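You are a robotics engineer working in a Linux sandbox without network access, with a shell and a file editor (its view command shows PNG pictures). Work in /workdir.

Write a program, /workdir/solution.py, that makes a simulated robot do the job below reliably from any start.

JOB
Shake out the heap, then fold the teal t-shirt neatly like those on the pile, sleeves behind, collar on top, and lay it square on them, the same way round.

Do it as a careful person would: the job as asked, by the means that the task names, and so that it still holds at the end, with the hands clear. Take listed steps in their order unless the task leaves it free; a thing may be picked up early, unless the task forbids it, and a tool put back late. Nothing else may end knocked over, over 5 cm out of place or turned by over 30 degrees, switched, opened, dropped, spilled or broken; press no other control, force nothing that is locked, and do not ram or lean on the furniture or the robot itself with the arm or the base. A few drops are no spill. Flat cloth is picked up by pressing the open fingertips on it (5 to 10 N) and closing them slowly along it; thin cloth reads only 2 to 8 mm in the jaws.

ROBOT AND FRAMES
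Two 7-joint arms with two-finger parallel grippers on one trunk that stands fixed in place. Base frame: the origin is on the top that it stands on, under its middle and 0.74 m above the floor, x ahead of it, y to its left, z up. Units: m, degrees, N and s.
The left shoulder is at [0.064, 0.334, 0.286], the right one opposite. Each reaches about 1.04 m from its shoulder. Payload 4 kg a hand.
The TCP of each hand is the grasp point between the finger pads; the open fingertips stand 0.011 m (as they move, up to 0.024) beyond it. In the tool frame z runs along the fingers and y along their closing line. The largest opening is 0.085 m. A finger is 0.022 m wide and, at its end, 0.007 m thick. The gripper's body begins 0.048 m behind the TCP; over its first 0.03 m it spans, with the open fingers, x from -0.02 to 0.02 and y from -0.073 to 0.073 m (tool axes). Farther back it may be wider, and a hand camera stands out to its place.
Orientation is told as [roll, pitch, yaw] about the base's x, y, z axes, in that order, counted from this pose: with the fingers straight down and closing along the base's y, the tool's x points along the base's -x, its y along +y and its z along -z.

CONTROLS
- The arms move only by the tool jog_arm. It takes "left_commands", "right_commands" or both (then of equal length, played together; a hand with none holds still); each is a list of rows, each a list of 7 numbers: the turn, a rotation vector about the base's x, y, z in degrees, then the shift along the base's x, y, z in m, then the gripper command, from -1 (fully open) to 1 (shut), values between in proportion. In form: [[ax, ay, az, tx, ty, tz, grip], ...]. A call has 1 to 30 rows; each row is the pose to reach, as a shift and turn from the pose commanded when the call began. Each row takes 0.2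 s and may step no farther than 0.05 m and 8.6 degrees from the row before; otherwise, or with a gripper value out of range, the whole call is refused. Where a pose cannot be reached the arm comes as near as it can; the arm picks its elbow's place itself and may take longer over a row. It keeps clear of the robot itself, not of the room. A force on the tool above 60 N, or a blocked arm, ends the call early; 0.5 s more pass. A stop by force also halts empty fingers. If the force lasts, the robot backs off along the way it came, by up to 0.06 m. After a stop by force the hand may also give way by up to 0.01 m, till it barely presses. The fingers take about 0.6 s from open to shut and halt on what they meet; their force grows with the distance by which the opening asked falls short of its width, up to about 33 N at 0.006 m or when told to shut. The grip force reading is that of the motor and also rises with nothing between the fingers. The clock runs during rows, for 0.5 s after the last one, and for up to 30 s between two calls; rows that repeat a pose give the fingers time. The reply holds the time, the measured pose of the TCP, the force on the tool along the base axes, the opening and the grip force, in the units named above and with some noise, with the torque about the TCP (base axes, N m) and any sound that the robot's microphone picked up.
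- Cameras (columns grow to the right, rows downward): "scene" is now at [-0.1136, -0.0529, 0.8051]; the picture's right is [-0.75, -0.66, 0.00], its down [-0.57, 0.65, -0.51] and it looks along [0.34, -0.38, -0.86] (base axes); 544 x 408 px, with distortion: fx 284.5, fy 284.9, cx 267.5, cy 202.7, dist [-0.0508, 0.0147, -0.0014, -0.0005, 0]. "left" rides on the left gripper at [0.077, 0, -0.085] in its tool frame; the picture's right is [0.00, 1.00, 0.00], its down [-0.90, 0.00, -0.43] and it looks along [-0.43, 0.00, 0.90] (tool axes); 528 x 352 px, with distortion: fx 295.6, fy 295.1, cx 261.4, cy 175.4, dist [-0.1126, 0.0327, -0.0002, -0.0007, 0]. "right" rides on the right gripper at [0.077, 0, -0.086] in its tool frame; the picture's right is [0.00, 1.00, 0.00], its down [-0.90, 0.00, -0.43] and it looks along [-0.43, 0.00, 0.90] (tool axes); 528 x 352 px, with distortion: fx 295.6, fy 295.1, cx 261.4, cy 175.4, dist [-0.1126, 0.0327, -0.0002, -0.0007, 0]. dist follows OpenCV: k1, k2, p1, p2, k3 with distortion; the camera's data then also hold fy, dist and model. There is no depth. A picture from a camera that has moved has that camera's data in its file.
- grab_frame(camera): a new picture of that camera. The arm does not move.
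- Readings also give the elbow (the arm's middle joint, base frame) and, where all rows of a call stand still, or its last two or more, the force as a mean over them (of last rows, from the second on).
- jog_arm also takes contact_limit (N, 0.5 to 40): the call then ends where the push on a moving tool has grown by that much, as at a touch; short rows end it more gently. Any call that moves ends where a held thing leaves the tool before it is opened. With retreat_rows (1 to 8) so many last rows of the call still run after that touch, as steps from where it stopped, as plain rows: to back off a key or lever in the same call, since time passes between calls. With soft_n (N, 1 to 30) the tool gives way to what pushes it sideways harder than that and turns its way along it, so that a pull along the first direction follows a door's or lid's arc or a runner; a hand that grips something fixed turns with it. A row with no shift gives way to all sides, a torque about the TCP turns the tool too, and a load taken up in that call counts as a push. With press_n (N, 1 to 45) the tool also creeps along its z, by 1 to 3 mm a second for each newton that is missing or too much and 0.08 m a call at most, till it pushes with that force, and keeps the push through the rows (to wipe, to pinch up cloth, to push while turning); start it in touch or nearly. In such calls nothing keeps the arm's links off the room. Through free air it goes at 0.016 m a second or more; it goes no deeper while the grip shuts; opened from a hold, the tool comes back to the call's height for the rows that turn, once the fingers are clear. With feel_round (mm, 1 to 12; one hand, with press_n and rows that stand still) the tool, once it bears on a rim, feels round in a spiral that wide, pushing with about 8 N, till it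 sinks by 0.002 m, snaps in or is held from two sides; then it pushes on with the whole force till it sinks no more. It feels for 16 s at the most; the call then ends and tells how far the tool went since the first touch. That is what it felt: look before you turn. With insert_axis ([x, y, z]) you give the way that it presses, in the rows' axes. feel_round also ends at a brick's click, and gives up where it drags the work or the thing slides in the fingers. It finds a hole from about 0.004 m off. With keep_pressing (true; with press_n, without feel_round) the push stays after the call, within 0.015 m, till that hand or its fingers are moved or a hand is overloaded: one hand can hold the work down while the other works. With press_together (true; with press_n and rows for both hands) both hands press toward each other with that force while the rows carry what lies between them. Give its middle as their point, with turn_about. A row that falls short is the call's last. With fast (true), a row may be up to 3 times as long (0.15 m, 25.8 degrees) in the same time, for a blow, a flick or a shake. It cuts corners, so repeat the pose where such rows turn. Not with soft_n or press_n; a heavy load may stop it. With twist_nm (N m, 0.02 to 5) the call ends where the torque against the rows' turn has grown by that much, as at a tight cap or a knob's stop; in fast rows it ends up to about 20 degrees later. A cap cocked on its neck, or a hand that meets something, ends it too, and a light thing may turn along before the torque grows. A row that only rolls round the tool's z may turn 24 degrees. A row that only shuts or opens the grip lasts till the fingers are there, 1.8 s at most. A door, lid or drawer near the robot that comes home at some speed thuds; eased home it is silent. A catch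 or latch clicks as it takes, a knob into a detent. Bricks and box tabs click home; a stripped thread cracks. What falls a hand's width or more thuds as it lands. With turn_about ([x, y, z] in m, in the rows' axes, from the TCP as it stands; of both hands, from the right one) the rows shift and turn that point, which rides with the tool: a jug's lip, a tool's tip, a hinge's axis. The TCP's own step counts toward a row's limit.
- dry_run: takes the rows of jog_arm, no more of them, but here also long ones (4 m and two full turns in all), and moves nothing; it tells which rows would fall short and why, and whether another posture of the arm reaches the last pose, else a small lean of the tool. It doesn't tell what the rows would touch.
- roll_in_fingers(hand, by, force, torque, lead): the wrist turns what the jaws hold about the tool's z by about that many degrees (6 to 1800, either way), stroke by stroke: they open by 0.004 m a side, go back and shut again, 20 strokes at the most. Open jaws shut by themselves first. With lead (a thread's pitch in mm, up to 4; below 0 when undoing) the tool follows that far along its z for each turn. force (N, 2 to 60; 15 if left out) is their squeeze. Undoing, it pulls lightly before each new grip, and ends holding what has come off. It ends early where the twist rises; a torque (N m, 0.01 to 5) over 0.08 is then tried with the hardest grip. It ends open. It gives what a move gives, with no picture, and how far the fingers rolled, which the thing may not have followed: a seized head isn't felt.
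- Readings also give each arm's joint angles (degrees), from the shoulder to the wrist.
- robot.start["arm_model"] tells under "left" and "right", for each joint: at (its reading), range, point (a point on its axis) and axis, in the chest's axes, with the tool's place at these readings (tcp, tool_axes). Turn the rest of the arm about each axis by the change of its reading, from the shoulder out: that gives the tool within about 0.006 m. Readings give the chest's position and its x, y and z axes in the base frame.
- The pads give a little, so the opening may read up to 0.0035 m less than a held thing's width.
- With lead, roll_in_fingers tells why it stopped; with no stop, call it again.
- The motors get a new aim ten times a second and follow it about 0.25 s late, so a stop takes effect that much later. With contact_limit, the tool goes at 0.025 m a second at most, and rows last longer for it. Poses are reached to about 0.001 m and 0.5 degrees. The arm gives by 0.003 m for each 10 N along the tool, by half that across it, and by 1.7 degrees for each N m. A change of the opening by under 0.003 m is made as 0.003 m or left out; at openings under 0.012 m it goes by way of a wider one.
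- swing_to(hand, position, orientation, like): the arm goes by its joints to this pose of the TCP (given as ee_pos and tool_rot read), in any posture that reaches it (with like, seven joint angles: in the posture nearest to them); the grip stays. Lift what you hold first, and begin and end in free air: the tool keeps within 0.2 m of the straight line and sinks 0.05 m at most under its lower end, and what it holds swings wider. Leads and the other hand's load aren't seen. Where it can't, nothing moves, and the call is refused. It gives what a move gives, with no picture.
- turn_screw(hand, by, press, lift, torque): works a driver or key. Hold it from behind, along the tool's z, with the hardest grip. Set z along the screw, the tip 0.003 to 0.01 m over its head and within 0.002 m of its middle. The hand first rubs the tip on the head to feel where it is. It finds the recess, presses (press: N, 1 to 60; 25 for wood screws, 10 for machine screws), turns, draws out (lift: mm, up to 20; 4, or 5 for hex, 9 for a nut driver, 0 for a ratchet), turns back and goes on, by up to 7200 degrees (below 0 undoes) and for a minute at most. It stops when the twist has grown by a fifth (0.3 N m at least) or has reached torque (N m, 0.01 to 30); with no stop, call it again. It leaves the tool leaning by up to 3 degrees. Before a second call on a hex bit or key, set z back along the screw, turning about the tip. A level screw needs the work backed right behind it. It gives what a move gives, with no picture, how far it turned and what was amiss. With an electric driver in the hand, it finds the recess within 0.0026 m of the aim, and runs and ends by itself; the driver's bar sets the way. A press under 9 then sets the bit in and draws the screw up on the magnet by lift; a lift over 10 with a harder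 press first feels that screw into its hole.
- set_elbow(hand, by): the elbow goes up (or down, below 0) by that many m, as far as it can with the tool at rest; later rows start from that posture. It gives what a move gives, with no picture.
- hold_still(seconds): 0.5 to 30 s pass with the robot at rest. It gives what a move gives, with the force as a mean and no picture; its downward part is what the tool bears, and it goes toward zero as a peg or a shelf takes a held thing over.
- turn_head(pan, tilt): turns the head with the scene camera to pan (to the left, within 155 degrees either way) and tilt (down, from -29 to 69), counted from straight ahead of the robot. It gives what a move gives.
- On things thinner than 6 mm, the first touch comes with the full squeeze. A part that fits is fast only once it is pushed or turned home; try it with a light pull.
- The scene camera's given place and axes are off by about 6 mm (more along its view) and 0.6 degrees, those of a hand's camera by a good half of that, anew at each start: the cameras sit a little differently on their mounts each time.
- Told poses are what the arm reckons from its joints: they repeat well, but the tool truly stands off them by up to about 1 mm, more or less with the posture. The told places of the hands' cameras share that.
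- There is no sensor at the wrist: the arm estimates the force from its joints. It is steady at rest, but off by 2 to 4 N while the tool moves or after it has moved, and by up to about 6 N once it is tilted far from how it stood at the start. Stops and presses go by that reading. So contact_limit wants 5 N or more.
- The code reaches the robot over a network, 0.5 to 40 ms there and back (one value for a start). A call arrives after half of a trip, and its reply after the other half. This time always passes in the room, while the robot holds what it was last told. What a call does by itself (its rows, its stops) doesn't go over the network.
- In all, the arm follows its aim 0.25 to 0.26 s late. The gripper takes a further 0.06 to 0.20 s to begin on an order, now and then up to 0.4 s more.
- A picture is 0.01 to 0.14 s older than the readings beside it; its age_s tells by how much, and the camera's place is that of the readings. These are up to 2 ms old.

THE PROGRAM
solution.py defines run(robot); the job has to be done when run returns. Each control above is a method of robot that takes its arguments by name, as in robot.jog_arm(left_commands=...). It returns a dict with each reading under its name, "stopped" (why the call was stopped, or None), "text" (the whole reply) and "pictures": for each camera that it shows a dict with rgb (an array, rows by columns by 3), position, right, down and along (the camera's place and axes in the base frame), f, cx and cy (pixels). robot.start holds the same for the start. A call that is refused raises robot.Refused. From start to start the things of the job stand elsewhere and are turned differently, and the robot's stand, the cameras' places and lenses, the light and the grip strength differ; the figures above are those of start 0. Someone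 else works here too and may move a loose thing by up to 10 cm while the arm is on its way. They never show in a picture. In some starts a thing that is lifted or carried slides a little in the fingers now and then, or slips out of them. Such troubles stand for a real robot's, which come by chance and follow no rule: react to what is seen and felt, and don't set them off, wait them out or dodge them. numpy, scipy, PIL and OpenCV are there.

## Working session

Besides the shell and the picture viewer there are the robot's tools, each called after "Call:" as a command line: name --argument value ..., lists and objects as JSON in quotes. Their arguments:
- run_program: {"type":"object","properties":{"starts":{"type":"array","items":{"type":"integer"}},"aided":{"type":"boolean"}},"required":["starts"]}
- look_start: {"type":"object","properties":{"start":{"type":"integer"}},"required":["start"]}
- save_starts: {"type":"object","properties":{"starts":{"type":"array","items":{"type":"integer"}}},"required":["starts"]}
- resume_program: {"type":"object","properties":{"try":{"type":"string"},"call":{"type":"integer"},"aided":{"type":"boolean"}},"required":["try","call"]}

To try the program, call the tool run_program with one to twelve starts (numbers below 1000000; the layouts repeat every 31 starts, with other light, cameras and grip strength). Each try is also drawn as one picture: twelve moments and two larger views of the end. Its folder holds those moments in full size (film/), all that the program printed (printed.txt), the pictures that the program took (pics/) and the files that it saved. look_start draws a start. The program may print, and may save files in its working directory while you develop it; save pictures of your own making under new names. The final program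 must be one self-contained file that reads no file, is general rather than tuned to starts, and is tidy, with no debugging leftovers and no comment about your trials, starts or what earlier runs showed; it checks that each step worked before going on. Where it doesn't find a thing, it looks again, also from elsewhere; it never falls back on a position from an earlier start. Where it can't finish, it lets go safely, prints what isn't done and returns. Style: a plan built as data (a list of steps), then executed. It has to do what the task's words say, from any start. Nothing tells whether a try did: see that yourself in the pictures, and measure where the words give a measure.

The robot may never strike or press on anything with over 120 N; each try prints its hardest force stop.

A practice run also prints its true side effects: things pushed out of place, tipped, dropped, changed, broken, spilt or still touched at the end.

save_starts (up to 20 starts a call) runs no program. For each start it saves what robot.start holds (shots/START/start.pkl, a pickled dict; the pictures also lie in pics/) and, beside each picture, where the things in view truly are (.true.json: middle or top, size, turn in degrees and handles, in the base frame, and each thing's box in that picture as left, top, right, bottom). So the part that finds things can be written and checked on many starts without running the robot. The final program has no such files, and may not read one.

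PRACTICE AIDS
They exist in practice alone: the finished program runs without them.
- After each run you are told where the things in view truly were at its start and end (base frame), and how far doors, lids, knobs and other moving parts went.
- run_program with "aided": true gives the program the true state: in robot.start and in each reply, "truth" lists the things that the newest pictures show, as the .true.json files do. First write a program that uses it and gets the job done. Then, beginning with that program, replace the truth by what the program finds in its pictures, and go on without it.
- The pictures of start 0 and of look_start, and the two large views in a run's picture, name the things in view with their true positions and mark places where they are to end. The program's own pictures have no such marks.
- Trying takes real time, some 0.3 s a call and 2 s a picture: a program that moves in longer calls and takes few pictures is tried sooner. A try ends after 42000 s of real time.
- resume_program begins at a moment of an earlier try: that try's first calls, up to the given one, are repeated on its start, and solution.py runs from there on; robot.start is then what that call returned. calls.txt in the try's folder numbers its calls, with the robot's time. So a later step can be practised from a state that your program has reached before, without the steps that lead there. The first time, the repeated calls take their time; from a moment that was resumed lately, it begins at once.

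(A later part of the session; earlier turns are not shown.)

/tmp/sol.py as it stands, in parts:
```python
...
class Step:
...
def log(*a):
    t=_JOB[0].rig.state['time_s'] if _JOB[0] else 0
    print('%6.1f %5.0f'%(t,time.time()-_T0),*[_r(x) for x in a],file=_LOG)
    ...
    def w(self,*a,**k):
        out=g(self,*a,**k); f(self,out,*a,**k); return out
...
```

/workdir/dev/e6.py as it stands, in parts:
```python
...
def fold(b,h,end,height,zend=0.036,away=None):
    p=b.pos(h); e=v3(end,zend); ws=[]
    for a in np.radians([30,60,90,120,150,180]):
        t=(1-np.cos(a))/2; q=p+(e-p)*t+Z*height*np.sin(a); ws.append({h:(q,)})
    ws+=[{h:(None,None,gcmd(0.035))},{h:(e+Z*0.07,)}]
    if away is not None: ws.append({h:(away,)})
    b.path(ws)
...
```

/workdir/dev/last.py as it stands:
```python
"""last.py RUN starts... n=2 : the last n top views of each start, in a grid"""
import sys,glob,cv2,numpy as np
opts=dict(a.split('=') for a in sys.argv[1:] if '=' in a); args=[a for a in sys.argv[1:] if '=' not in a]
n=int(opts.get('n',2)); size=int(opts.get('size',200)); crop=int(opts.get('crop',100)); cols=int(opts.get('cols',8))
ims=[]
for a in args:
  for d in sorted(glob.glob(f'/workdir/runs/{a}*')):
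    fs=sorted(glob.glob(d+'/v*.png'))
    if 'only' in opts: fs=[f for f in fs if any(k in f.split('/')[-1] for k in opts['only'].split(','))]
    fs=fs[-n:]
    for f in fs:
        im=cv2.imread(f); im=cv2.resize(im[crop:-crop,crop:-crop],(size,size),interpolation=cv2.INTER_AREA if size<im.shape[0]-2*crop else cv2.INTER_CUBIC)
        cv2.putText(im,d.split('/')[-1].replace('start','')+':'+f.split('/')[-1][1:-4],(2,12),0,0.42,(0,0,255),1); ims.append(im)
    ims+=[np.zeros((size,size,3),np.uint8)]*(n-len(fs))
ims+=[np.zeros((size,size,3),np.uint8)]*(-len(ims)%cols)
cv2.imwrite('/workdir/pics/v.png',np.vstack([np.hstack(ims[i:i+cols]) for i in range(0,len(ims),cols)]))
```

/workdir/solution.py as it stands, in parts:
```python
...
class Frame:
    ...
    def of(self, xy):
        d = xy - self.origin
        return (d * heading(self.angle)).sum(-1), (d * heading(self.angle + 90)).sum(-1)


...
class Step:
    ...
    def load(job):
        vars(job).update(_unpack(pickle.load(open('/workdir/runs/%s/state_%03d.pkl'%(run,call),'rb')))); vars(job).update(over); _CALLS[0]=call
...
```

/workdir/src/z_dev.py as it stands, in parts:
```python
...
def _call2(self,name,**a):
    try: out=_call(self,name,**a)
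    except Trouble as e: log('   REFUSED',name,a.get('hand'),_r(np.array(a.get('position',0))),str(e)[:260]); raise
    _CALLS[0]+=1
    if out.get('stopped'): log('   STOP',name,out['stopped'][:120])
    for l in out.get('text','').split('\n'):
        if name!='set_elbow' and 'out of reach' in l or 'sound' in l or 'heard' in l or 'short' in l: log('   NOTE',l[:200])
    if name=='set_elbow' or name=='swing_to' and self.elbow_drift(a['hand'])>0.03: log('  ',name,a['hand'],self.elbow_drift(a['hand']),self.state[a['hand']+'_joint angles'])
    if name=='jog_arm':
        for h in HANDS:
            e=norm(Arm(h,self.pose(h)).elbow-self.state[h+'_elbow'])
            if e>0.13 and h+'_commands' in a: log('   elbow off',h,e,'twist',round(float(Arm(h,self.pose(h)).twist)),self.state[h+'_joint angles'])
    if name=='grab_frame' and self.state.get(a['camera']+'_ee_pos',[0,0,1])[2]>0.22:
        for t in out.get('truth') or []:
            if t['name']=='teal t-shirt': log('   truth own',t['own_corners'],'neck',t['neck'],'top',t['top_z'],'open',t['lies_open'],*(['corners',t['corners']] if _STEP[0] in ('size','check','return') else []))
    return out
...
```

View /workdir/pics/v.png

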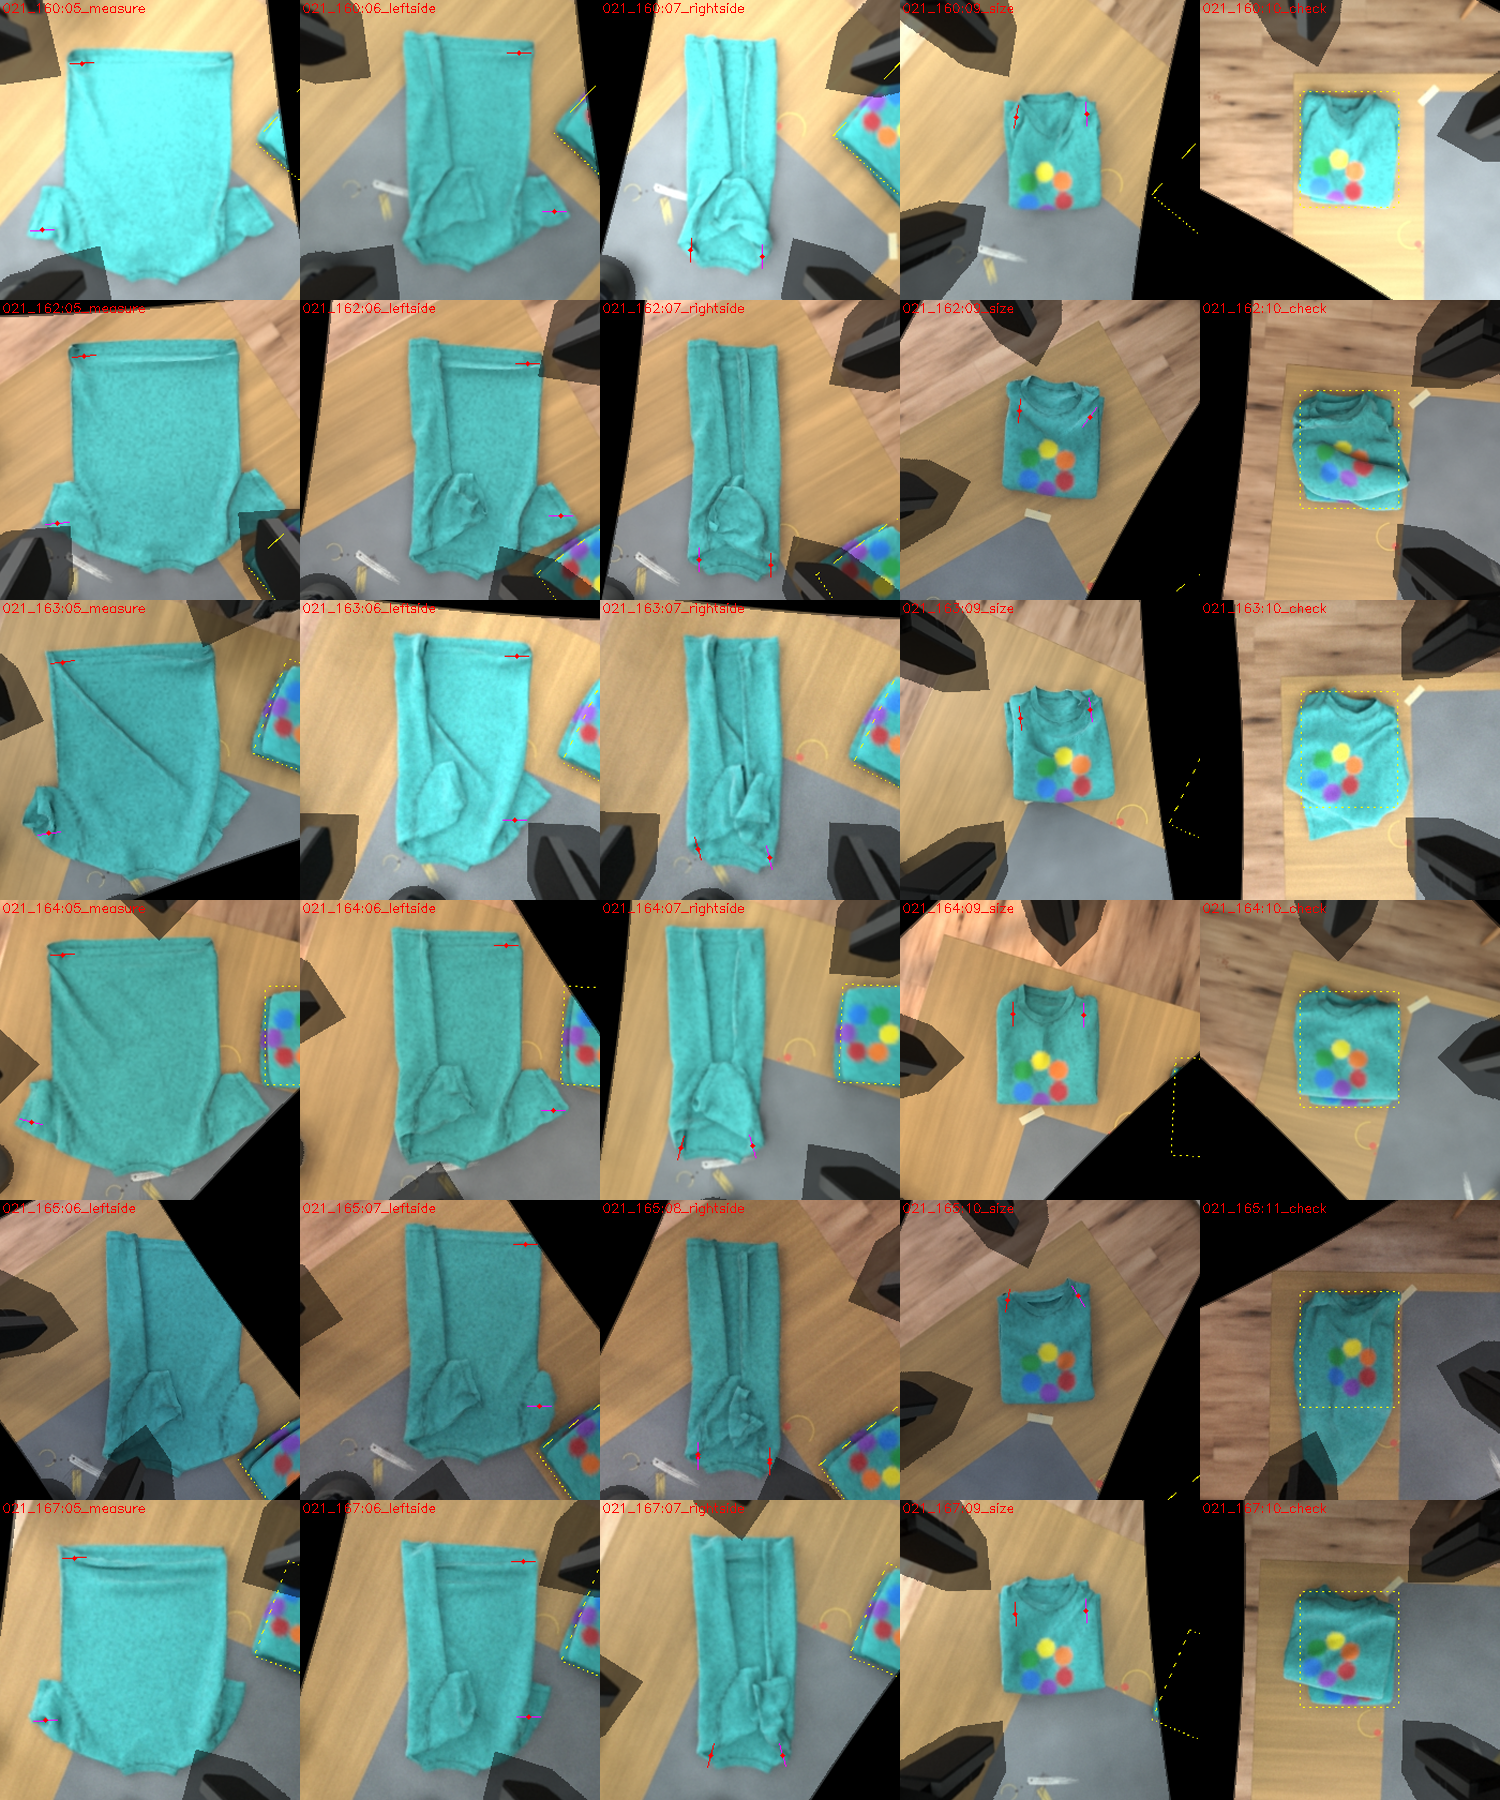

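```bash
cd /workdir; cat src/v8.py; for d in runs/020* runs/019* runs/018*; do if grep -q "STEP stack" $d/log.txt; then r=$(sed -n '/STEP stack/,$p' $d/log.txt | grep -E "route|pinched|regrip|RESULT" | cut -c14-170 | sed 's/np.float64//g; s/F\[[^]]*\]//g'); if echo "$r" | grep -q pinched; then echo "== $d"; echo "$r"; fi; fi; done
```

```text
_V={2:dict(pile_stations=(0.075,0.185)),
    4:dict(pile_stations=(0.11,),pile_crease=-0.02,least_out=0.19),
    6:dict(pile_crease=-0.022),
    16:dict(pile_stations=(0.14,),pile_crease=-0.02,side_pull=0.02,least_out=0.19),
    18:dict(pile_stations=(0.075,0.185),pile_crease=-0.02,least_out=0.165),
    21:dict(pile_stations=(0.185,),side_pull=0.0),
    13:dict(carry_lean=10,carry_z=0.04,carry_open=0.04,carry_sweep=0.035)}
def variant(s):
    d=_V.get(s,{})
    for k,x in d.items(): setattr(Tune,k,x)
    log('variant',s,d)
MOST_SETBACKS=1
== runs/020_start124
   route 29.7 r at [0.148, -0.152] yaw 279 lean 12/31 l at [0.196, -0.029] yaw 249 lean 30/35
   pinched l w0.0084 g21 z0.032  r w0.0084 g12 z0.033 
   RESULT ((0.020415868125052652), ((-0.00460525836107901), (0.005549017519139067)), (8.0), np.float32(0.1531206))
   route 0.0 r at [0.543, -0.316] yaw 39 lean 25/25
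   route 0.0 r at [0.386, -0.458] yaw 39 lean 25/25
== runs/020_start129
   route 30.6 l at [0.484, 0.205] yaw 114 lean 12/40 r at [0.566, 0.101] yaw 129 lean 18/48
   pinched l w0.0061 g16 z0.033  r w0.0072 g12 z0.034 
   RESULT ((0.02799514175127228), ((-0.005758074445674336), (0.021383785429657624)), (2.0), np.float32(0.15742844))
== runs/020_start137
   route 22.6 l at [0.485, 0.194] yaw 130 lean 12/43 r at [0.571, 0.094] yaw 115 lean 18/35
   regrip l w0.0081 g35 z0.034  r w0.0068 g42 z0.037 
   pinched l w0.0081 g35 z0.034  r w0.0068 g42 z0.037 
   RESULT ((0.03070252627643727), ((0.015203765346374165), (0.029453062222767286)), (-6.0), np.float32(0.13004111))
== runs/020_start143
   route 50.9 r at [0.129, -0.072] yaw 283 lean 0/33 l at [0.167, 0.055] yaw 238 lean 18/22
   pinched l w0.0081 g21 z0.030  r w0.0028 g22 z0.032 
   RESULT ((0.0891110336629759), ((0.0037562149988400045), (-0.017088305109020985)), (14.0), np.float32(0.21506666))
   route 0.0 r at [0.441, -0.282] yaw 41 lean 25/25
   route 0.0 r at [0.345, -0.307] yaw 41 lean 25/25
== runs/019_start106
   route 27.6 l at [0.444, 0.2] yaw 133 lean 12/37 r at [0.535, 0.104] yaw 133 lean 18/48
   pinched l w0.0058 g24 z0.033  r w0.0086 g32 z0.034 
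== runs/018_start106
   route 27.6 l at [0.444, 0.2] yaw 133 lean 12/37 r at [0.535, 0.104] yaw 133 lean 18/48
   regrip l w0.0043 g34 z0.032  r w0.0076 g13 z0.035 
   pinched l w0.0043 g34 z0.032  r w0.0076 g13 z0.035 
== runs/018_start110
   route 38.6 l at [0.515, 0.207] yaw 401 lean 30/49 r at [0.564, 0.109] yaw 386 lean 18/28
   pinched l w0.0080 g32 z0.033  r w0.0048 g33 z0.035 
== runs/018_start113
   route 21.2 l at [0.376, 0.338] yaw 441 lean 6/45 r at [0.495, 0.284] yaw 441 lean 18/22
   pinched l w0.0044 g19 z0.035  r w0.0047 g40 z0.035 
== runs/018_start98
   route 61.7 l at [0.517, 0.185] yaw 124 lean 12/43 r at [0.59, 0.076] yaw 124 lean 18/48
   pinched l w0.0076 g20 z0.033  r w0.0072 g20 z0.035 
```

```bash
cd /workdir; python3 dev/last.py 020 n=2 size=260 crop=110 cols=6 only=size,check,rightside
```

```text
(no output)
```

View /workdir/pics/v.png

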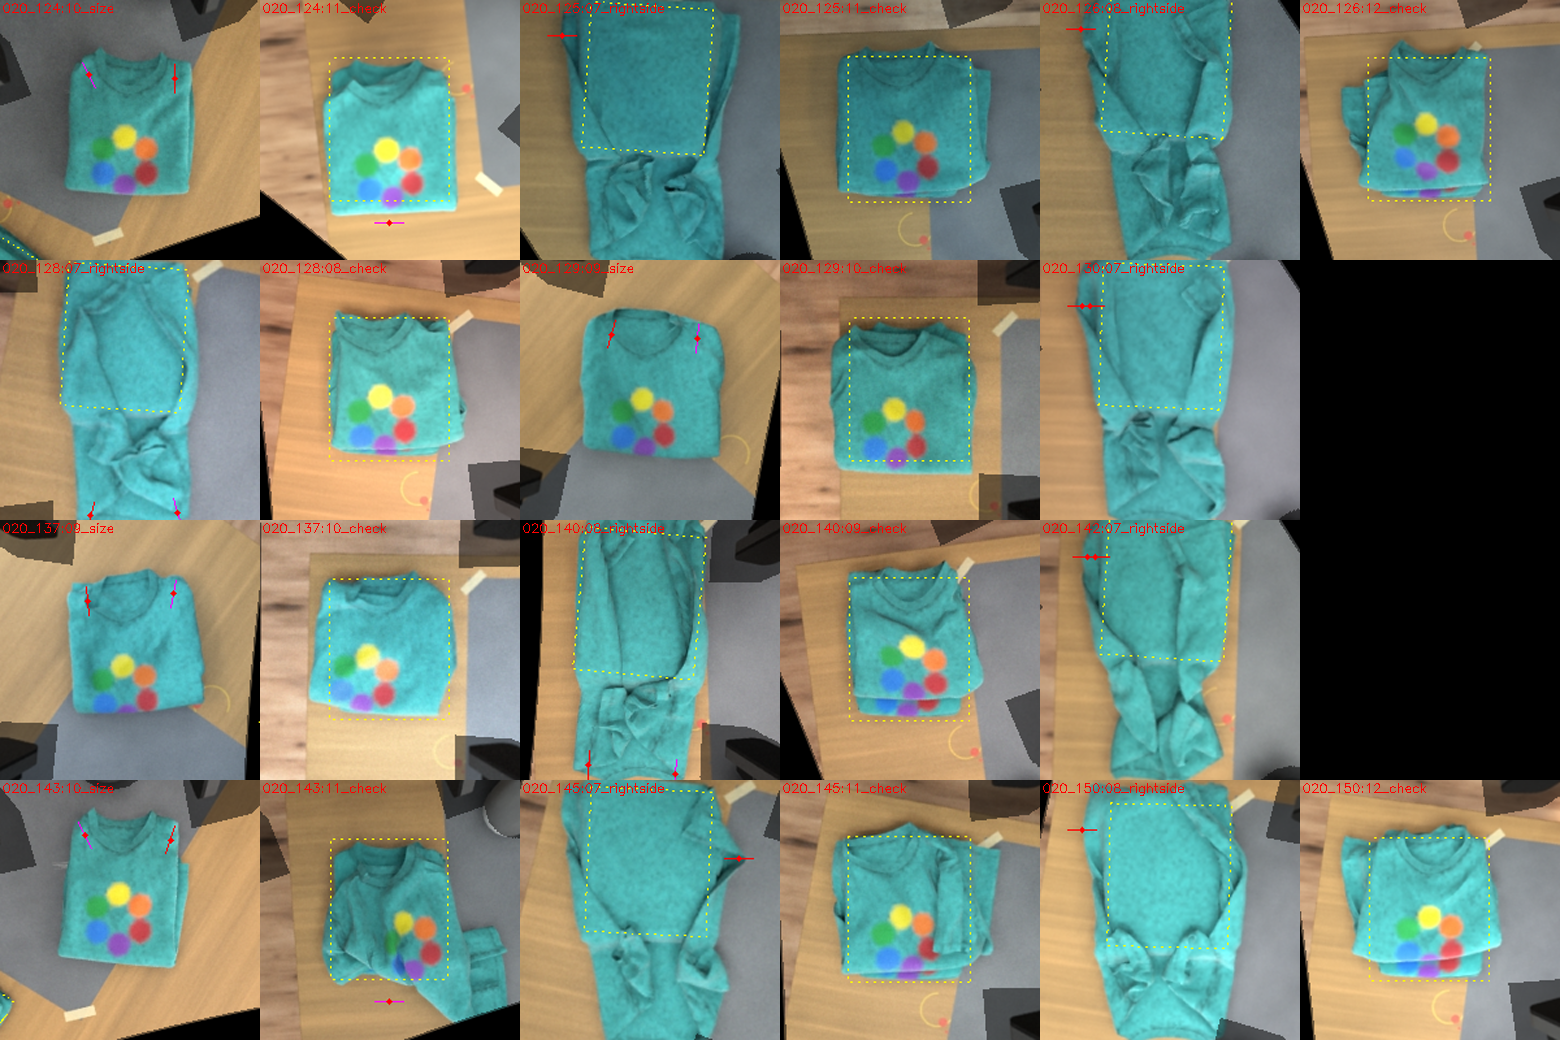

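```bash
cd /workdir
cat > dev/carry.py <<'E'
"""carry.py RUNprefix... : hem, pinch and result in the folded box's / pile's frame"""
import sys,glob,re,json,numpy as np
def fr(o,a):
    c,s=np.cos(np.radians(a)),np.sin(np.radians(a)); return lambda p:np.round(1000*np.array([(np.array(p)[...,:2]-o)@[c,s],(np.array(p)[...,:2]-o)@[-s,c]]).T).astype(int).tolist()
def box(l):
    m=re.search(r'(\[.*?\]) (\S+) (\S+) (\S+)',l); return np.array(json.loads(m[1])),float(m[2]),float(m[3]),float(m[4])
def tr(l):
    m=re.search(r'own (\[\[.*?\]\]) neck (\[.*?\]) top (\S+) open (\S+)(?: corners (.*))?',l); return json.loads(m[1]),json.loads(m[2]),float(m[3]),m[4],json.loads(m[5]) if m[5] else None
for a in sys.argv[1:]:
  for d in sorted(glob.glob(f'/workdir/runs/{a}*')):
    T=open(d+'/log.txt').read()
    if 'RESULT' not in T: continue
    head,tail=T.rsplit('STEP check',1)
    po,pa,pl,pw=box([l for l in head.split('\n') if '   pile ' in l][-1][20:]); P=fr(po,pa)
    print('==',d[-12:])
    st=head.rsplit('STEP stack',1)[1]
    if 'pinched' in st:
        pre=head.rsplit('STEP stack',1)[0].split('\n'); o,an,L,W=box([l for l in pre if '   box ' in l][-1][20:]); F=fr(o,an)
        t=[l for l in pre if 'truth own' in l]
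        g=[json.loads(x) for x in re.findall(r'at (\[.*?\])',st)]
        print('  box',L,W,'pinch',F(g),re.findall(r'w(0\.\d+) g(\d+)',[l for l in st.split('\n') if 'pinched' in l][-1]),'REGRIP'*('regrip' in st))
        if t: own,neck,top,op,cs=tr(t[-1]); print('  before hem',F(own[:2]),'neck',F(neck),'corners',F(cs),'top',top)
    t=[l for l in tail.split('\n') if 'truth own' in l]
    if t: own,neck,top,op,cs=tr(t[0]); print('  after  hem',P(own[:2]),'neck',P(neck),'corners',P(cs),'top',round(top-0.042,3),op)
    print('  ',re.sub(r'np.float\d\d|[()]','',re.sub(r'(\.\d{3})\d+',r'\1',re.search('RESULT.*',tail)[0])))
E
python3 dev/carry.py 020_start124 020_start129 020_start137 020_start143 021
```

```text
== 020_start124
  box 0.219 0.195 pinch [[70, 66], [70, -66]] [('0.0084', '21'), ('0.0084', '12')] 
  before hem [[76, 22], [75, -43]] neck [98, 4] corners [[91, 87], [-101, 98], [-106, -91], [95, -89]] top 0.038
  after  hem [[50, 28], [48, -47]] neck [78, 9] corners [[53, 93], [-134, 87], [-128, -102], [89, -79]] top 0.035 0.29
   RESULT 0.020, -0.004, 0.005, 8.0, 0.153
== 020_start129
  box 0.225 0.217 pinch [[73, 66], [72, -67]] [('0.0061', '16'), ('0.0072', '12')] 
  before hem [[88, 43], [71, -39]] neck [115, 21] corners [[-102, -105], [86, -91], [94, 98], [-103, 92]] top 0.044
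  after  hem [[53, 67], [40, -31]] neck [92, 32] corners [[82, 109], [-116, 111], [-122, -93], [62, -85]] top 0.041 0.31
   RESULT 0.027, -0.005, 0.021, 2.0, 0.157
== 020_start137
  box 0.216 0.204 pinch [[68, 66], [69, -66]] [('0.0081', '35'), ('0.0068', '42')] REGRIP
  before hem [[85, 40], [75, -53]] neck [109, 10] corners [[-101, -94], [94, -81], [103, 92], [-98, 102]] top 0.04
  after  hem [[84, 55], [56, -49]] neck [110, 15] corners [[101, 92], [-80, 125], [-100, -74], [84, -80]] top 0.046 0.3
   RESULT 0.030, 0.015, 0.029, -6.0, 0.130
== 020_start143
  box 0.234 0.191 pinch [[77, 66], [78, -66]] [('0.0081', '21'), ('0.0028', '22')] 
  before hem [[79, 40], [45, -24]] neck [111, 7] corners [[106, 77], [-108, 88], [-116, -89], [108, -84]] top 0.031
  after  hem [[-63, -201], [-133, -194]] neck [72, -11] corners [[78, 45], [-87, 102], [-213, -205], [-72, -206]] top 0.041 0.4
   RESULT 0.089, 0.003, -0.017, 14.0, 0.215
== 021_start156Traceback (most recent call last):
  File "/workdir/dev/carry.py", line 16, in <module>
    st=head.rsplit('STEP stack',1)[1]
       ~~~~~~~~~~~~~~~~~~~~~~~~~~~^^^
IndexError: list index out of range
```

```bash
cd /workdir; sed -i "s/st=head.rsplit('STEP stack',1)\[1\]/st=head.rsplit('STEP stack',1)[1] if 'STEP stack' in head else ''/" dev/carry.py; python3 dev/carry.py 021
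```

```text
== 021_start156
  after  hem [[60, -3], [27, -15]] neck [109, 25] corners [[104, 88], [-103, 89], [-103, -85], [116, -70]] top 0.041 0.26
   RESULT 0.002, 0.018, 0.016, 4.0, 0.137
== 021_start157
  after  hem [[64, 1], [47, -13]] neck [104, 37] corners [[92, -86], [95, 88], [-105, 91], [-90, -93]] top 0.043 0.27
   RESULT 0.007, -0.004, 0.025, 8.0, 0.193
== 021_start159
  after  hem [[66, 1], [57, -9]] neck [98, 9] corners [[105, -66], [97, 69], [-109, 78], [-100, -93]] top 0.044 0.25
   RESULT 0.002, 0.004, 0.010, 5.0, 0.131
== 021_start160
  box 0.216 0.177 pinch [[68, 66], [68, -66]] [('0.0073', '15'), ('0.0084', '22')] 
  before hem [[89, 25], [83, -24]] neck [109, 7] corners [[-104, -83], [92, -84], [101, 89], [-101, 77]] top 0.043
  after  hem [[77, 42], [73, -30]] neck [98, 14] corners [[114, 83], [-77, 98], [-107, -72], [80, -92]] top 0.045 0.25
   RESULT 0.001, 0.006, 0.012, -7.0, 0.155
== 021_start161
  after  hem [[68, 11], [59, -18]] neck [111, 10] corners [[106, -79], [104, 75], [-105, 84], [-92, -89]] top 0.044 0.25
   RESULT 0.007, 0.015, 0.013, 4.0, 0.160
== 021_start162
  box 0.217 0.184 pinch [[44, 66], [43, -66]] [('0.0059', '16'), ('0.0059', '12')] REGRIP
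  before hem [[93, 25], [74, -13]] neck [103, 10] corners [[-100, -89], [84, -87], [89, 92], [-98, 80]] top 0.041
  after  hem [[-78, -109], [22, -61]] neck [92, 15] corners [[95, -50], [83, 94], [-69, 73], [-122, -103]] top 0.079 0.26
   RESULT 0.018, 0.043, 0.017, 8.0, 0.314
== 021_start163
  box 0.218 0.189 pinch [[57, 66], [57, -66]] [('0.0076', '21'), ('0.0036', '37')] REGRIP
  before hem [[94, 51], [65, -7]] neck [103, -5] corners [[-98, -82], [82, -87], [92, 100], [-87, 100]] top 0.044
  after  hem [[82, 60], [-168, 81]] neck [104, -14] corners [[104, -53], [111, 83], [-181, 79], [-110, -102]] top 0.037 0.37
   RESULT 0.058, 0.016, 0.008, -12.0, 0.157
== 021_start164
  box 0.219 0.188 pinch [[57, 66], [57, -67]] [('0.0085', '18'), ('0.0120', '27')] 
  before hem [[82, 14], [82, -45]] neck [114, 1] corners [[-98, -97], [99, -87], [91, 90], [-102, 89]] top 0.035
  after  hem [[73, 24], [57, -51]] neck [99, 1] corners [[88, -89], [107, 84], [-82, 96], [-90, -91]] top 0.044 0.26
   RESULT 0.010, 0.028, 0.014, 0.0, 0.158
== 021_start165
  box 0.226 0.174 pinch [[83, 66], [83, -66]] [('0.0044', '23'), ('0.0064', '22')] REGRIP
  before hem [[73, 24], [55, -19]] neck [98, -4] corners [[-108, -88], [101, -90], [89, 77], [-102, 82]] top 0.046
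  after  hem [[-264, 40], [-211, 36]] neck [108, -20] corners [[92, 73], [-276, 95], [-281, 15], [105, -101]] top 0.043 0.44
   RESULT 0.141, 0.030, -0.008, -3.0, 0.218
== 021_start167
  box 0.218 0.189 pinch [[44, 66], [44, -66]] [('0.0121', '20'), ('0.0083', '14')] 
  before hem [[87, 39], [66, -42]] neck [107, 7] corners [[-100, -91], [74, -93], [85, 102], [-102, 98]] top 0.043
  after  hem [[88, 42], [70, -40]] neck [101, 6] corners [[118, 85], [-50, 125], [-90, -61], [83, -76]] top 0.05 0.25
   RESULT 0.030, 0.042, 0.018, -12.0, 0.181
== 021_start173
  after  hem [[68, 9], [51, -11]] neck [103, -2] corners [[105, 53], [-101, 79], [-107, -85], [101, -87]] top 0.054 0.26
   RESULT 0.019, 0.008, -0.009, -6.0, 0.226
== 021_start176
  after  hem [[56, 128], [57, -5]] neck [102, -6] corners [[100, -92], [55, 138], [-104, 98], [-103, -101]] top 0.046 0.32
   RESULT 0.039, 0.008, 5.204e-18, 3.0, 0.226
```

```bash
cd /workdir; ls runs/021_start160 runs/021_start160/film; python3 -c "
import cv2;print(cv2.imread('runs/021_start160/film.png').shape)"; df -h /workdir | tail -1
```

```text
runs/021_start160:
calls.txt
close.png
film
film.png
log.txt
pics
printed.txt
solution.py
state_000.pkl
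state_002.pkl
state_015.pkl
state_030.pkl
state_045.pkl
state_048.pkl
state_061.pkl
state_074.pkl
state_084.pkl
state_088.pkl
state_091.pkl
state_102.pkl
state_111.pkl
v01_find.png
v02_find.png
v03_shake.png
v04_spread.png
v05_measure.png
v06_leftside.png
v07_rightside.png
v08_fetch.png
v09_size.png
v10_check.png

runs/021_start160/film:
00_0s.png
01_16s.png
02_30s.png
03_76s.png
04_100s.png
05_120s.png
06_151s.png
07_169s.png
08_201s.png
09_245s.png
10_275s.png
11_315s.png
(1000, 1280, 3)
/dev/vda        252G  3.0G   79G   4% /
```

View /workdir/runs/021_start160/film.png

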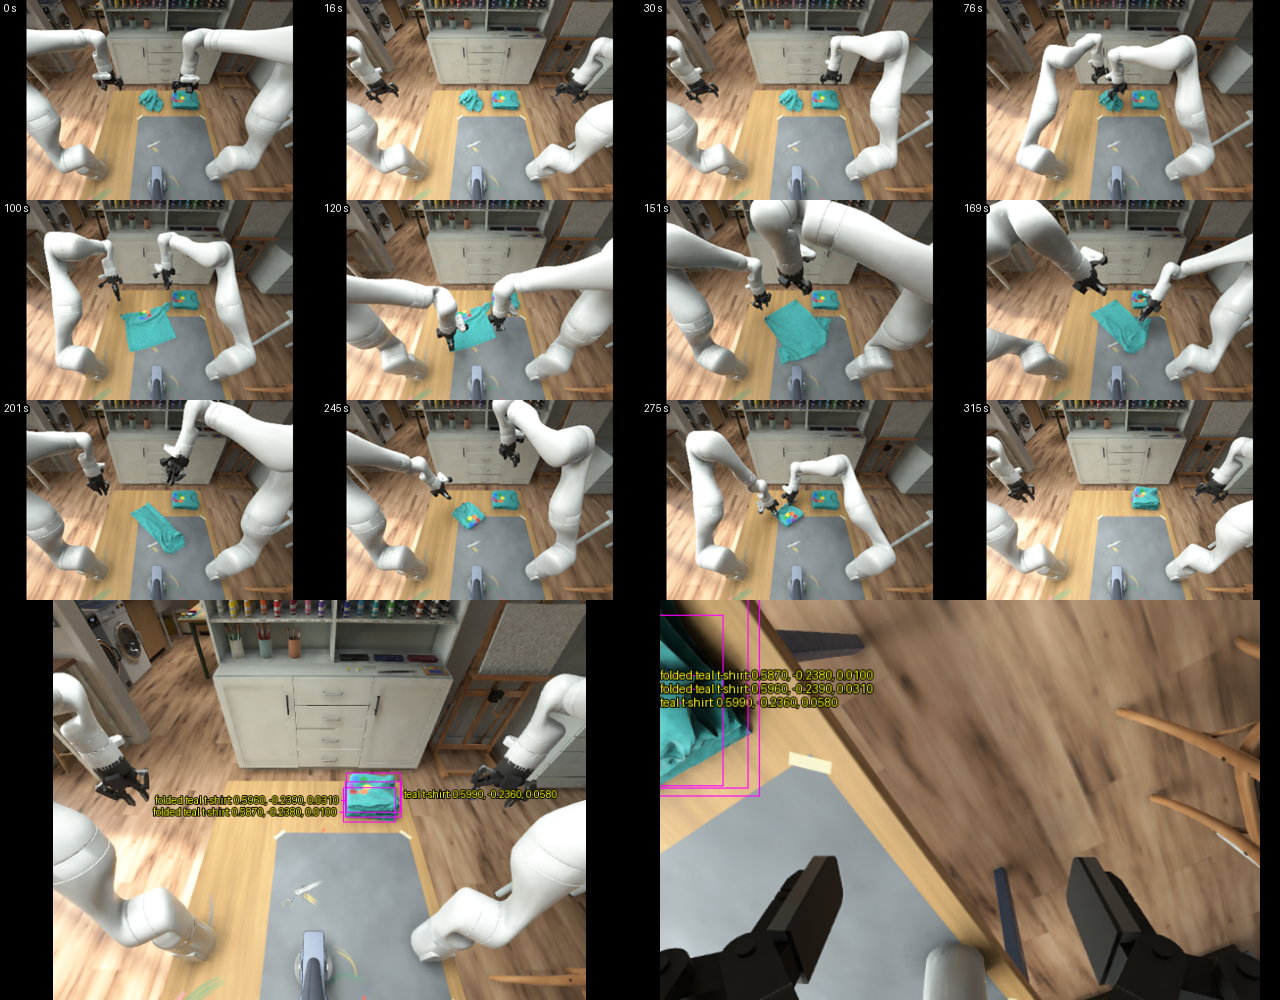

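```bash
cd /workdir; cat > dev/leans.py <<'E'
import sys,glob,os,re,pickle,numpy as np
os.chdir('/tmp')
for a in sys.argv[1:]:
  for d in sorted(glob.glob(f'/workdir/runs/{a}*')):
    T=open(d+'/log.txt').read()
    m=re.findall(r'STEP stack after call (\d+)',T)
    if not m: continue
    G={}; exec(open(d+'/solution.py').read(),G)
    G['variant'](int(d.split('start')[1])%31)
    S=G['_unpack'](pickle.load(open(d+'/state_%03d.pkl'%int(m[-1]),'rb')))
    if S['folded'] is None: continue
    pile=S['pile']; r=G['solve_either'](G['carry_tracks'](S['folded'],pile),pile)
    print(d[-8:],'cost %.1f'%r.cost,'pile',pile.origin.round(2),[l[13:] for l in T.split('\n') if ' lays ' in l][0][:190])
    F=G['Frame'](np.zeros(2),pile.angle)
    for h,p in r.poses.items():
        print('  ',h[0],'t %.3f'%pile.of(p[-3,:2])[1],'yaw %.0f'%G['wrap'](p[-3,3]-pile.angle),'pick',np.round(G['Frame'](np.zeros(2),S['folded'].angle).of(p[1,4:])),' '.join('(%.0f,%.0f)'%F.of(q[4:]) for q in p[-11:-1]))
E
python3 dev/leans.py 020_start124 020_start129 020_start137 021_start16[023457]
```

```text
start124 cost 29.7 pile [ 0.43 -0.41]    lays {True: ([0.119, 0.025], -22.345, True, False, 71.723), False: ([0.611, -0.252], 157.655, False, False, 27.149), 'shaken': ([0.266, -0.165], 47.655, True, False, 15.02)} place [0.441,
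   r t 0.068 yaw 120 pick [  6. -10.] (0,0) (0,0) (0,0) (0,0) (0,0) (8,0) (16,0) (20,0) (20,0) (20,0)
   l t -0.068 yaw 90 pick [ -0. -30.] (-30,-17) (-30,-17) (-17,-30) (-17,-30) (-17,-30) (-9,-30) (-1,-30) (3,-30) (3,-30) (3,-30)
start129 cost 30.6 pile [ 0.6  -0.24]    lays {True: ([0.16, -0.134], 39.877, True, False, 22.049), False: ([0.621, 0.185], -160.123, False, False, 18.842), 'shaken': ([0.24, -0.054], 9.877, True, False, 8.79)} place [0.6, -0.23
   l t 0.068 yaw 75 pick [ 3. 12.] (-22,-2) (-21,-6) (-19,-11) (-19,-11) (-25,-25) (-17,-25) (-19,-35) (-15,-35) (-15,-35) (-15,-35)
   r t -0.068 yaw 90 pick [  0. -18.] (10,-5) (12,-19) (18,-30) (18,-30) (18,-30) (26,-30) (34,-30) (38,-30) (38,-30) (38,-30)
start137 cost 22.6 pile [ 0.57 -0.24]    lays {True: ([0.132, -0.106], 31.068, True, False, 19.078), False: ([0.627, 0.183], -158.932, False, False, 17.348), 'shaken': ([0.288, 0.137], -8.932, True, False, 8.249)} place [0.575, 
   l t 0.068 yaw 90 pick [-0. 12.] (-10,-4) (-9,-6) (-16,-16) (-16,-16) (-16,-16) (-26,-17) (-35,-25) (-33,-25) (-33,-25) (-33,-25)
   r t -0.068 yaw 75 pick [ -5. -17.] (17,-14) (26,-24) (25,-25) (25,-25) (25,-25) (15,-19) (19,-19) (21,-19) (21,-19) (21,-19)
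start160 cost 45.0 pile [ 0.6  -0.24]    lays {True: ([0.156, -0.155], 39.846, True, False, 29.792), False: ([0.657, 0.204], -160.154, False, False, 19.547), 'shaken': ([0.216, -0.015], 19.846, True, False, 12.128)} place [0.596
   l t 0.068 yaw 75 pick [ 3. 12.] (-22,-2) (-21,-7) (-19,-11) (-19,-11) (-25,-25) (-27,-35) (-19,-35) (-15,-35) (-15,-35) (-15,-35)
   r t -0.068 yaw 90 pick [  0. -18.] (10,-4) (12,-18) (18,-30) (18,-30) (18,-30) (26,-30) (34,-30) (38,-30) (38,-30) (38,-30)
start162 cost 18.1 pile [ 0.48 -0.23]    lays {True: ([0.205, -0.086], 55.624, True, False, 19.841), False: ([0.597, 0.214], -154.376, False, False, 17.831), 'shaken': ([0.257, 0.2], -24.376, True, False, 9.315)} place [0.481, -
   l t 0.068 yaw 90 pick [ 0. 12.] (-10,-5) (-9,-6) (-11,0) (-11,0) (-11,0) (-21,0) (-31,0) (-36,0) (-36,0) (-36,0)
   r t -0.068 yaw 60 pick [ -9. -16.] (14,-17) (17,-14) (19,-11) (19,-11) (19,-11) (9,-11) (-1,-11) (-6,-11) (-6,-11) (-6,-11)
start163 cost 14.9 pile [ 0.48 -0.23]    lays {True: ([0.08, -0.004], 17.939, True, False, 24.633), False: ([0.588, 0.218], -152.061, False, False, 17.972), 'shaken': ([0.266, 0.15], -12.061, True, False, 10.655)} place [0.472, 
   l t 0.068 yaw 90 pick [ 0. 12.] (-10,5) (-11,3) (-22,0) (-22,0) (-22,0) (-32,0) (-42,0) (-47,0) (-47,0) (-47,0)
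   r t -0.068 yaw 90 pick [ -0. -18.] (19,-11) (11,-19) (16,-16) (16,-16) (16,-16) (6,-16) (-4,-16) (-9,-16) (-9,-16) (-9,-16)
start164 cost 12.9 pile [ 0.45 -0.22]    lays {True: ([0.094, 0.039], 14.313, True, False, 23.84), False: ([0.534, 0.337], -135.687, False, False, 19.027), 'shaken': ([0.234, 0.219], -25.687, True, False, 10.762)} place [0.45, -
   l t 0.068 yaw 90 pick [-0. 12.] (-10,5) (-11,3) (-11,0) (-11,0) (-11,0) (-11,0) (-22,0) (-22,0) (-22,0) (-22,0)
   r t -0.068 yaw 90 pick [  0. -18.] (19,-11) (30,-17) (30,-18) (30,-18) (30,-18) (30,-18) (16,-16) (16,-16) (16,-16) (16,-16)
start165 cost 28.6 pile [ 0.45 -0.23]    lays {True: ([0.189, -0.06], 51.444, True, False, 22.193), False: ([0.603, 0.191], -158.556, False, False, 18.346), 'shaken': ([0.242, 0.222], -18.556, True, False, 10.549)} place [0.454,
   l t 0.068 yaw 75 pick [ 5. 17.] (-11,-3) (-10,-4) (-10,-5) (-10,-5) (-10,-5) (-20,-5) (-30,-5) (-35,-5) (-35,-5) (-35,-5)
   r t -0.068 yaw -60 pick [-9. 16.] (21,5) (35,4) (35,-0) (35,-0) (35,-0) (25,-0) (15,-0) (10,-0) (10,-0) (10,-0)
start167 cost 13.2 pile [ 0.52 -0.21]    lays {True: ([0.111, -0.012], 22.574, True, False, 18.88), False: ([0.601, 0.211], -157.426, False, False, 18.694), 'shaken': ([0.222, 0.194], -37.426, True, False, 8.071)} place [0.52, -
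   l t 0.068 yaw 90 pick [ 0. 12.] (-11,2) (-11,1) (-22,0) (-22,0) (-22,0) (-32,0) (-31,0) (-36,0) (-36,0) (-36,0)
   r t -0.068 yaw 90 pick [ -0. -18.] (21,-5) (14,-17) (16,-16) (16,-16) (16,-16) (6,-16) (10,-18) (5,-18) (5,-18) (5,-18)
```

```bash
cd /workdir; cat > dev/hem.py <<'E'
import sys,glob,os,re,pickle,json,numpy as np
os.chdir('/tmp')
for a in sys.argv[1:]:
  for d in sorted(glob.glob(f'/workdir/runs/{a}*')):
    T=open(d+'/log.txt').read()
    m=re.findall(r'STEP stack after call (\d+)',T)
    if not m: continue
    G={}; exec(open(d+'/solution.py').read(),G)
    S=G['_unpack'](pickle.load(open(d+'/state_%03d.pkl'%int(m[-1]),'rb')))
    H=G['_unpack'](pickle.load(open(d+'/state_%03d.pkl'%int(re.findall(r'STEP half after call (\d+)',T)[-1]),'rb')))
    F=S['folded']
    if F is None: continue
    s,t=F.of(H['outline']); r=lambda x:np.round(1000*np.array(x)).astype(int).tolist()
    def tr(txt):
        l=[l for l in txt.split('\n') if 'truth own' in l][-1]; return np.array(json.loads(re.search(r'own (\[\[.*?\]\])',l)[1]))[:2,:2]
    s2,t2=F.of(S['outline'])
    print(d[-8:],'hem seen',r([s[np.abs(t-q)<0.004].max() for q in (0.066,0.03,0,-0.03,-0.066)]),'truth before',r(np.array(F.of(tr(T.split('STEP half')[0]))).T),'after',r(np.array(F.of(tr(T.split('STEP stack')[0]))).T),
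      'top edge',r([s2[np.abs(t2-q)<0.004].max() for q in (0.075,0.066,0.05,0,-0.05,-0.066,-0.075)]),'half',r(F.length/2),'strip t',r([t[np.abs(s-0.05)<0.004].max(),t[np.abs(s-0.05)<0.004].min()]))
E
python3 dev/hem.py 020_start124 020_start129 020_start137 020_start143 021_start16[023457]
```

```text
start124 hem seen [62, 64, 66, 68, 70] truth before [[66, 38], [63, -30]] after [[76, 22], [75, -43]] top edge [99, 103, 110, 93, 105, 98, 97] half 110 strip t [99, -79]
start129 hem seen [83, 81, 81, 81, 82] truth before [[89, 52], [70, -22]] after [[88, 43], [71, -39]] top edge [105, 109, 111, 112, 104, 99, 96] half 113 strip t [104, -85]
start137 hem seen [79, 75, 72, 69, 64] truth before [[68, 45], [47, -35]] after [[85, 40], [74, -53]] top edge [96, 95, 95, 105, 96, 95, 94] half 108 strip t [93, -83]
start143 hem seen [56, 52, 52, 51, 50] truth before [[52, 49], [31, -26]] after [[79, 40], [45, -24]] top edge [104, 111, 116, 103, 112, 110, 105] half 117 strip t [84, -90]
start160 hem seen [95, 92, 91, 88, 92] truth before [[94, 33], [85, -17]] after [[89, 25], [83, -25]] top edge [97, 95, 105, 106, 99, 98, 91] half 108 strip t [94, -74]
start162 hem seen [70, 62, 63, 64, 69] truth before [[72, 36], [56, -3]] after [[92, 25], [74, -13]] top edge [99, 101, 109, 100, 99, 100, 100] half 108 strip t [96, -67]
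start163 hem seen [86, 81, 77, 74, 71] truth before [[84, 42], [56, 0]] after [[94, 50], [65, -7]] top edge [99, 100, 103, 98, 94, 94, 90] half 109 strip t [101, -70]
start164 hem seen [80, 78, 79, 79, 80] truth before [[77, 23], [75, -41]] after [[82, 15], [82, -44]] top edge [97, 102, 110, 101, 102, 91, 92] half 109 strip t [89, -89]
start165 hem seen [86, 80, 74, 71, 68] truth before [[83, 23], [60, -31]] after [[74, 24], [56, -19]] top edge [94, 96, 96, 96, 113, 108, 106] half 113 strip t [77, -89]
start167 hem seen [65, 64, 62, 59, 58] truth before [[64, 47], [54, -38]] after [[87, 39], [66, -42]] top edge [96, 100, 107, 103, 104, 98, 93] half 109 strip t [101, -85]
```

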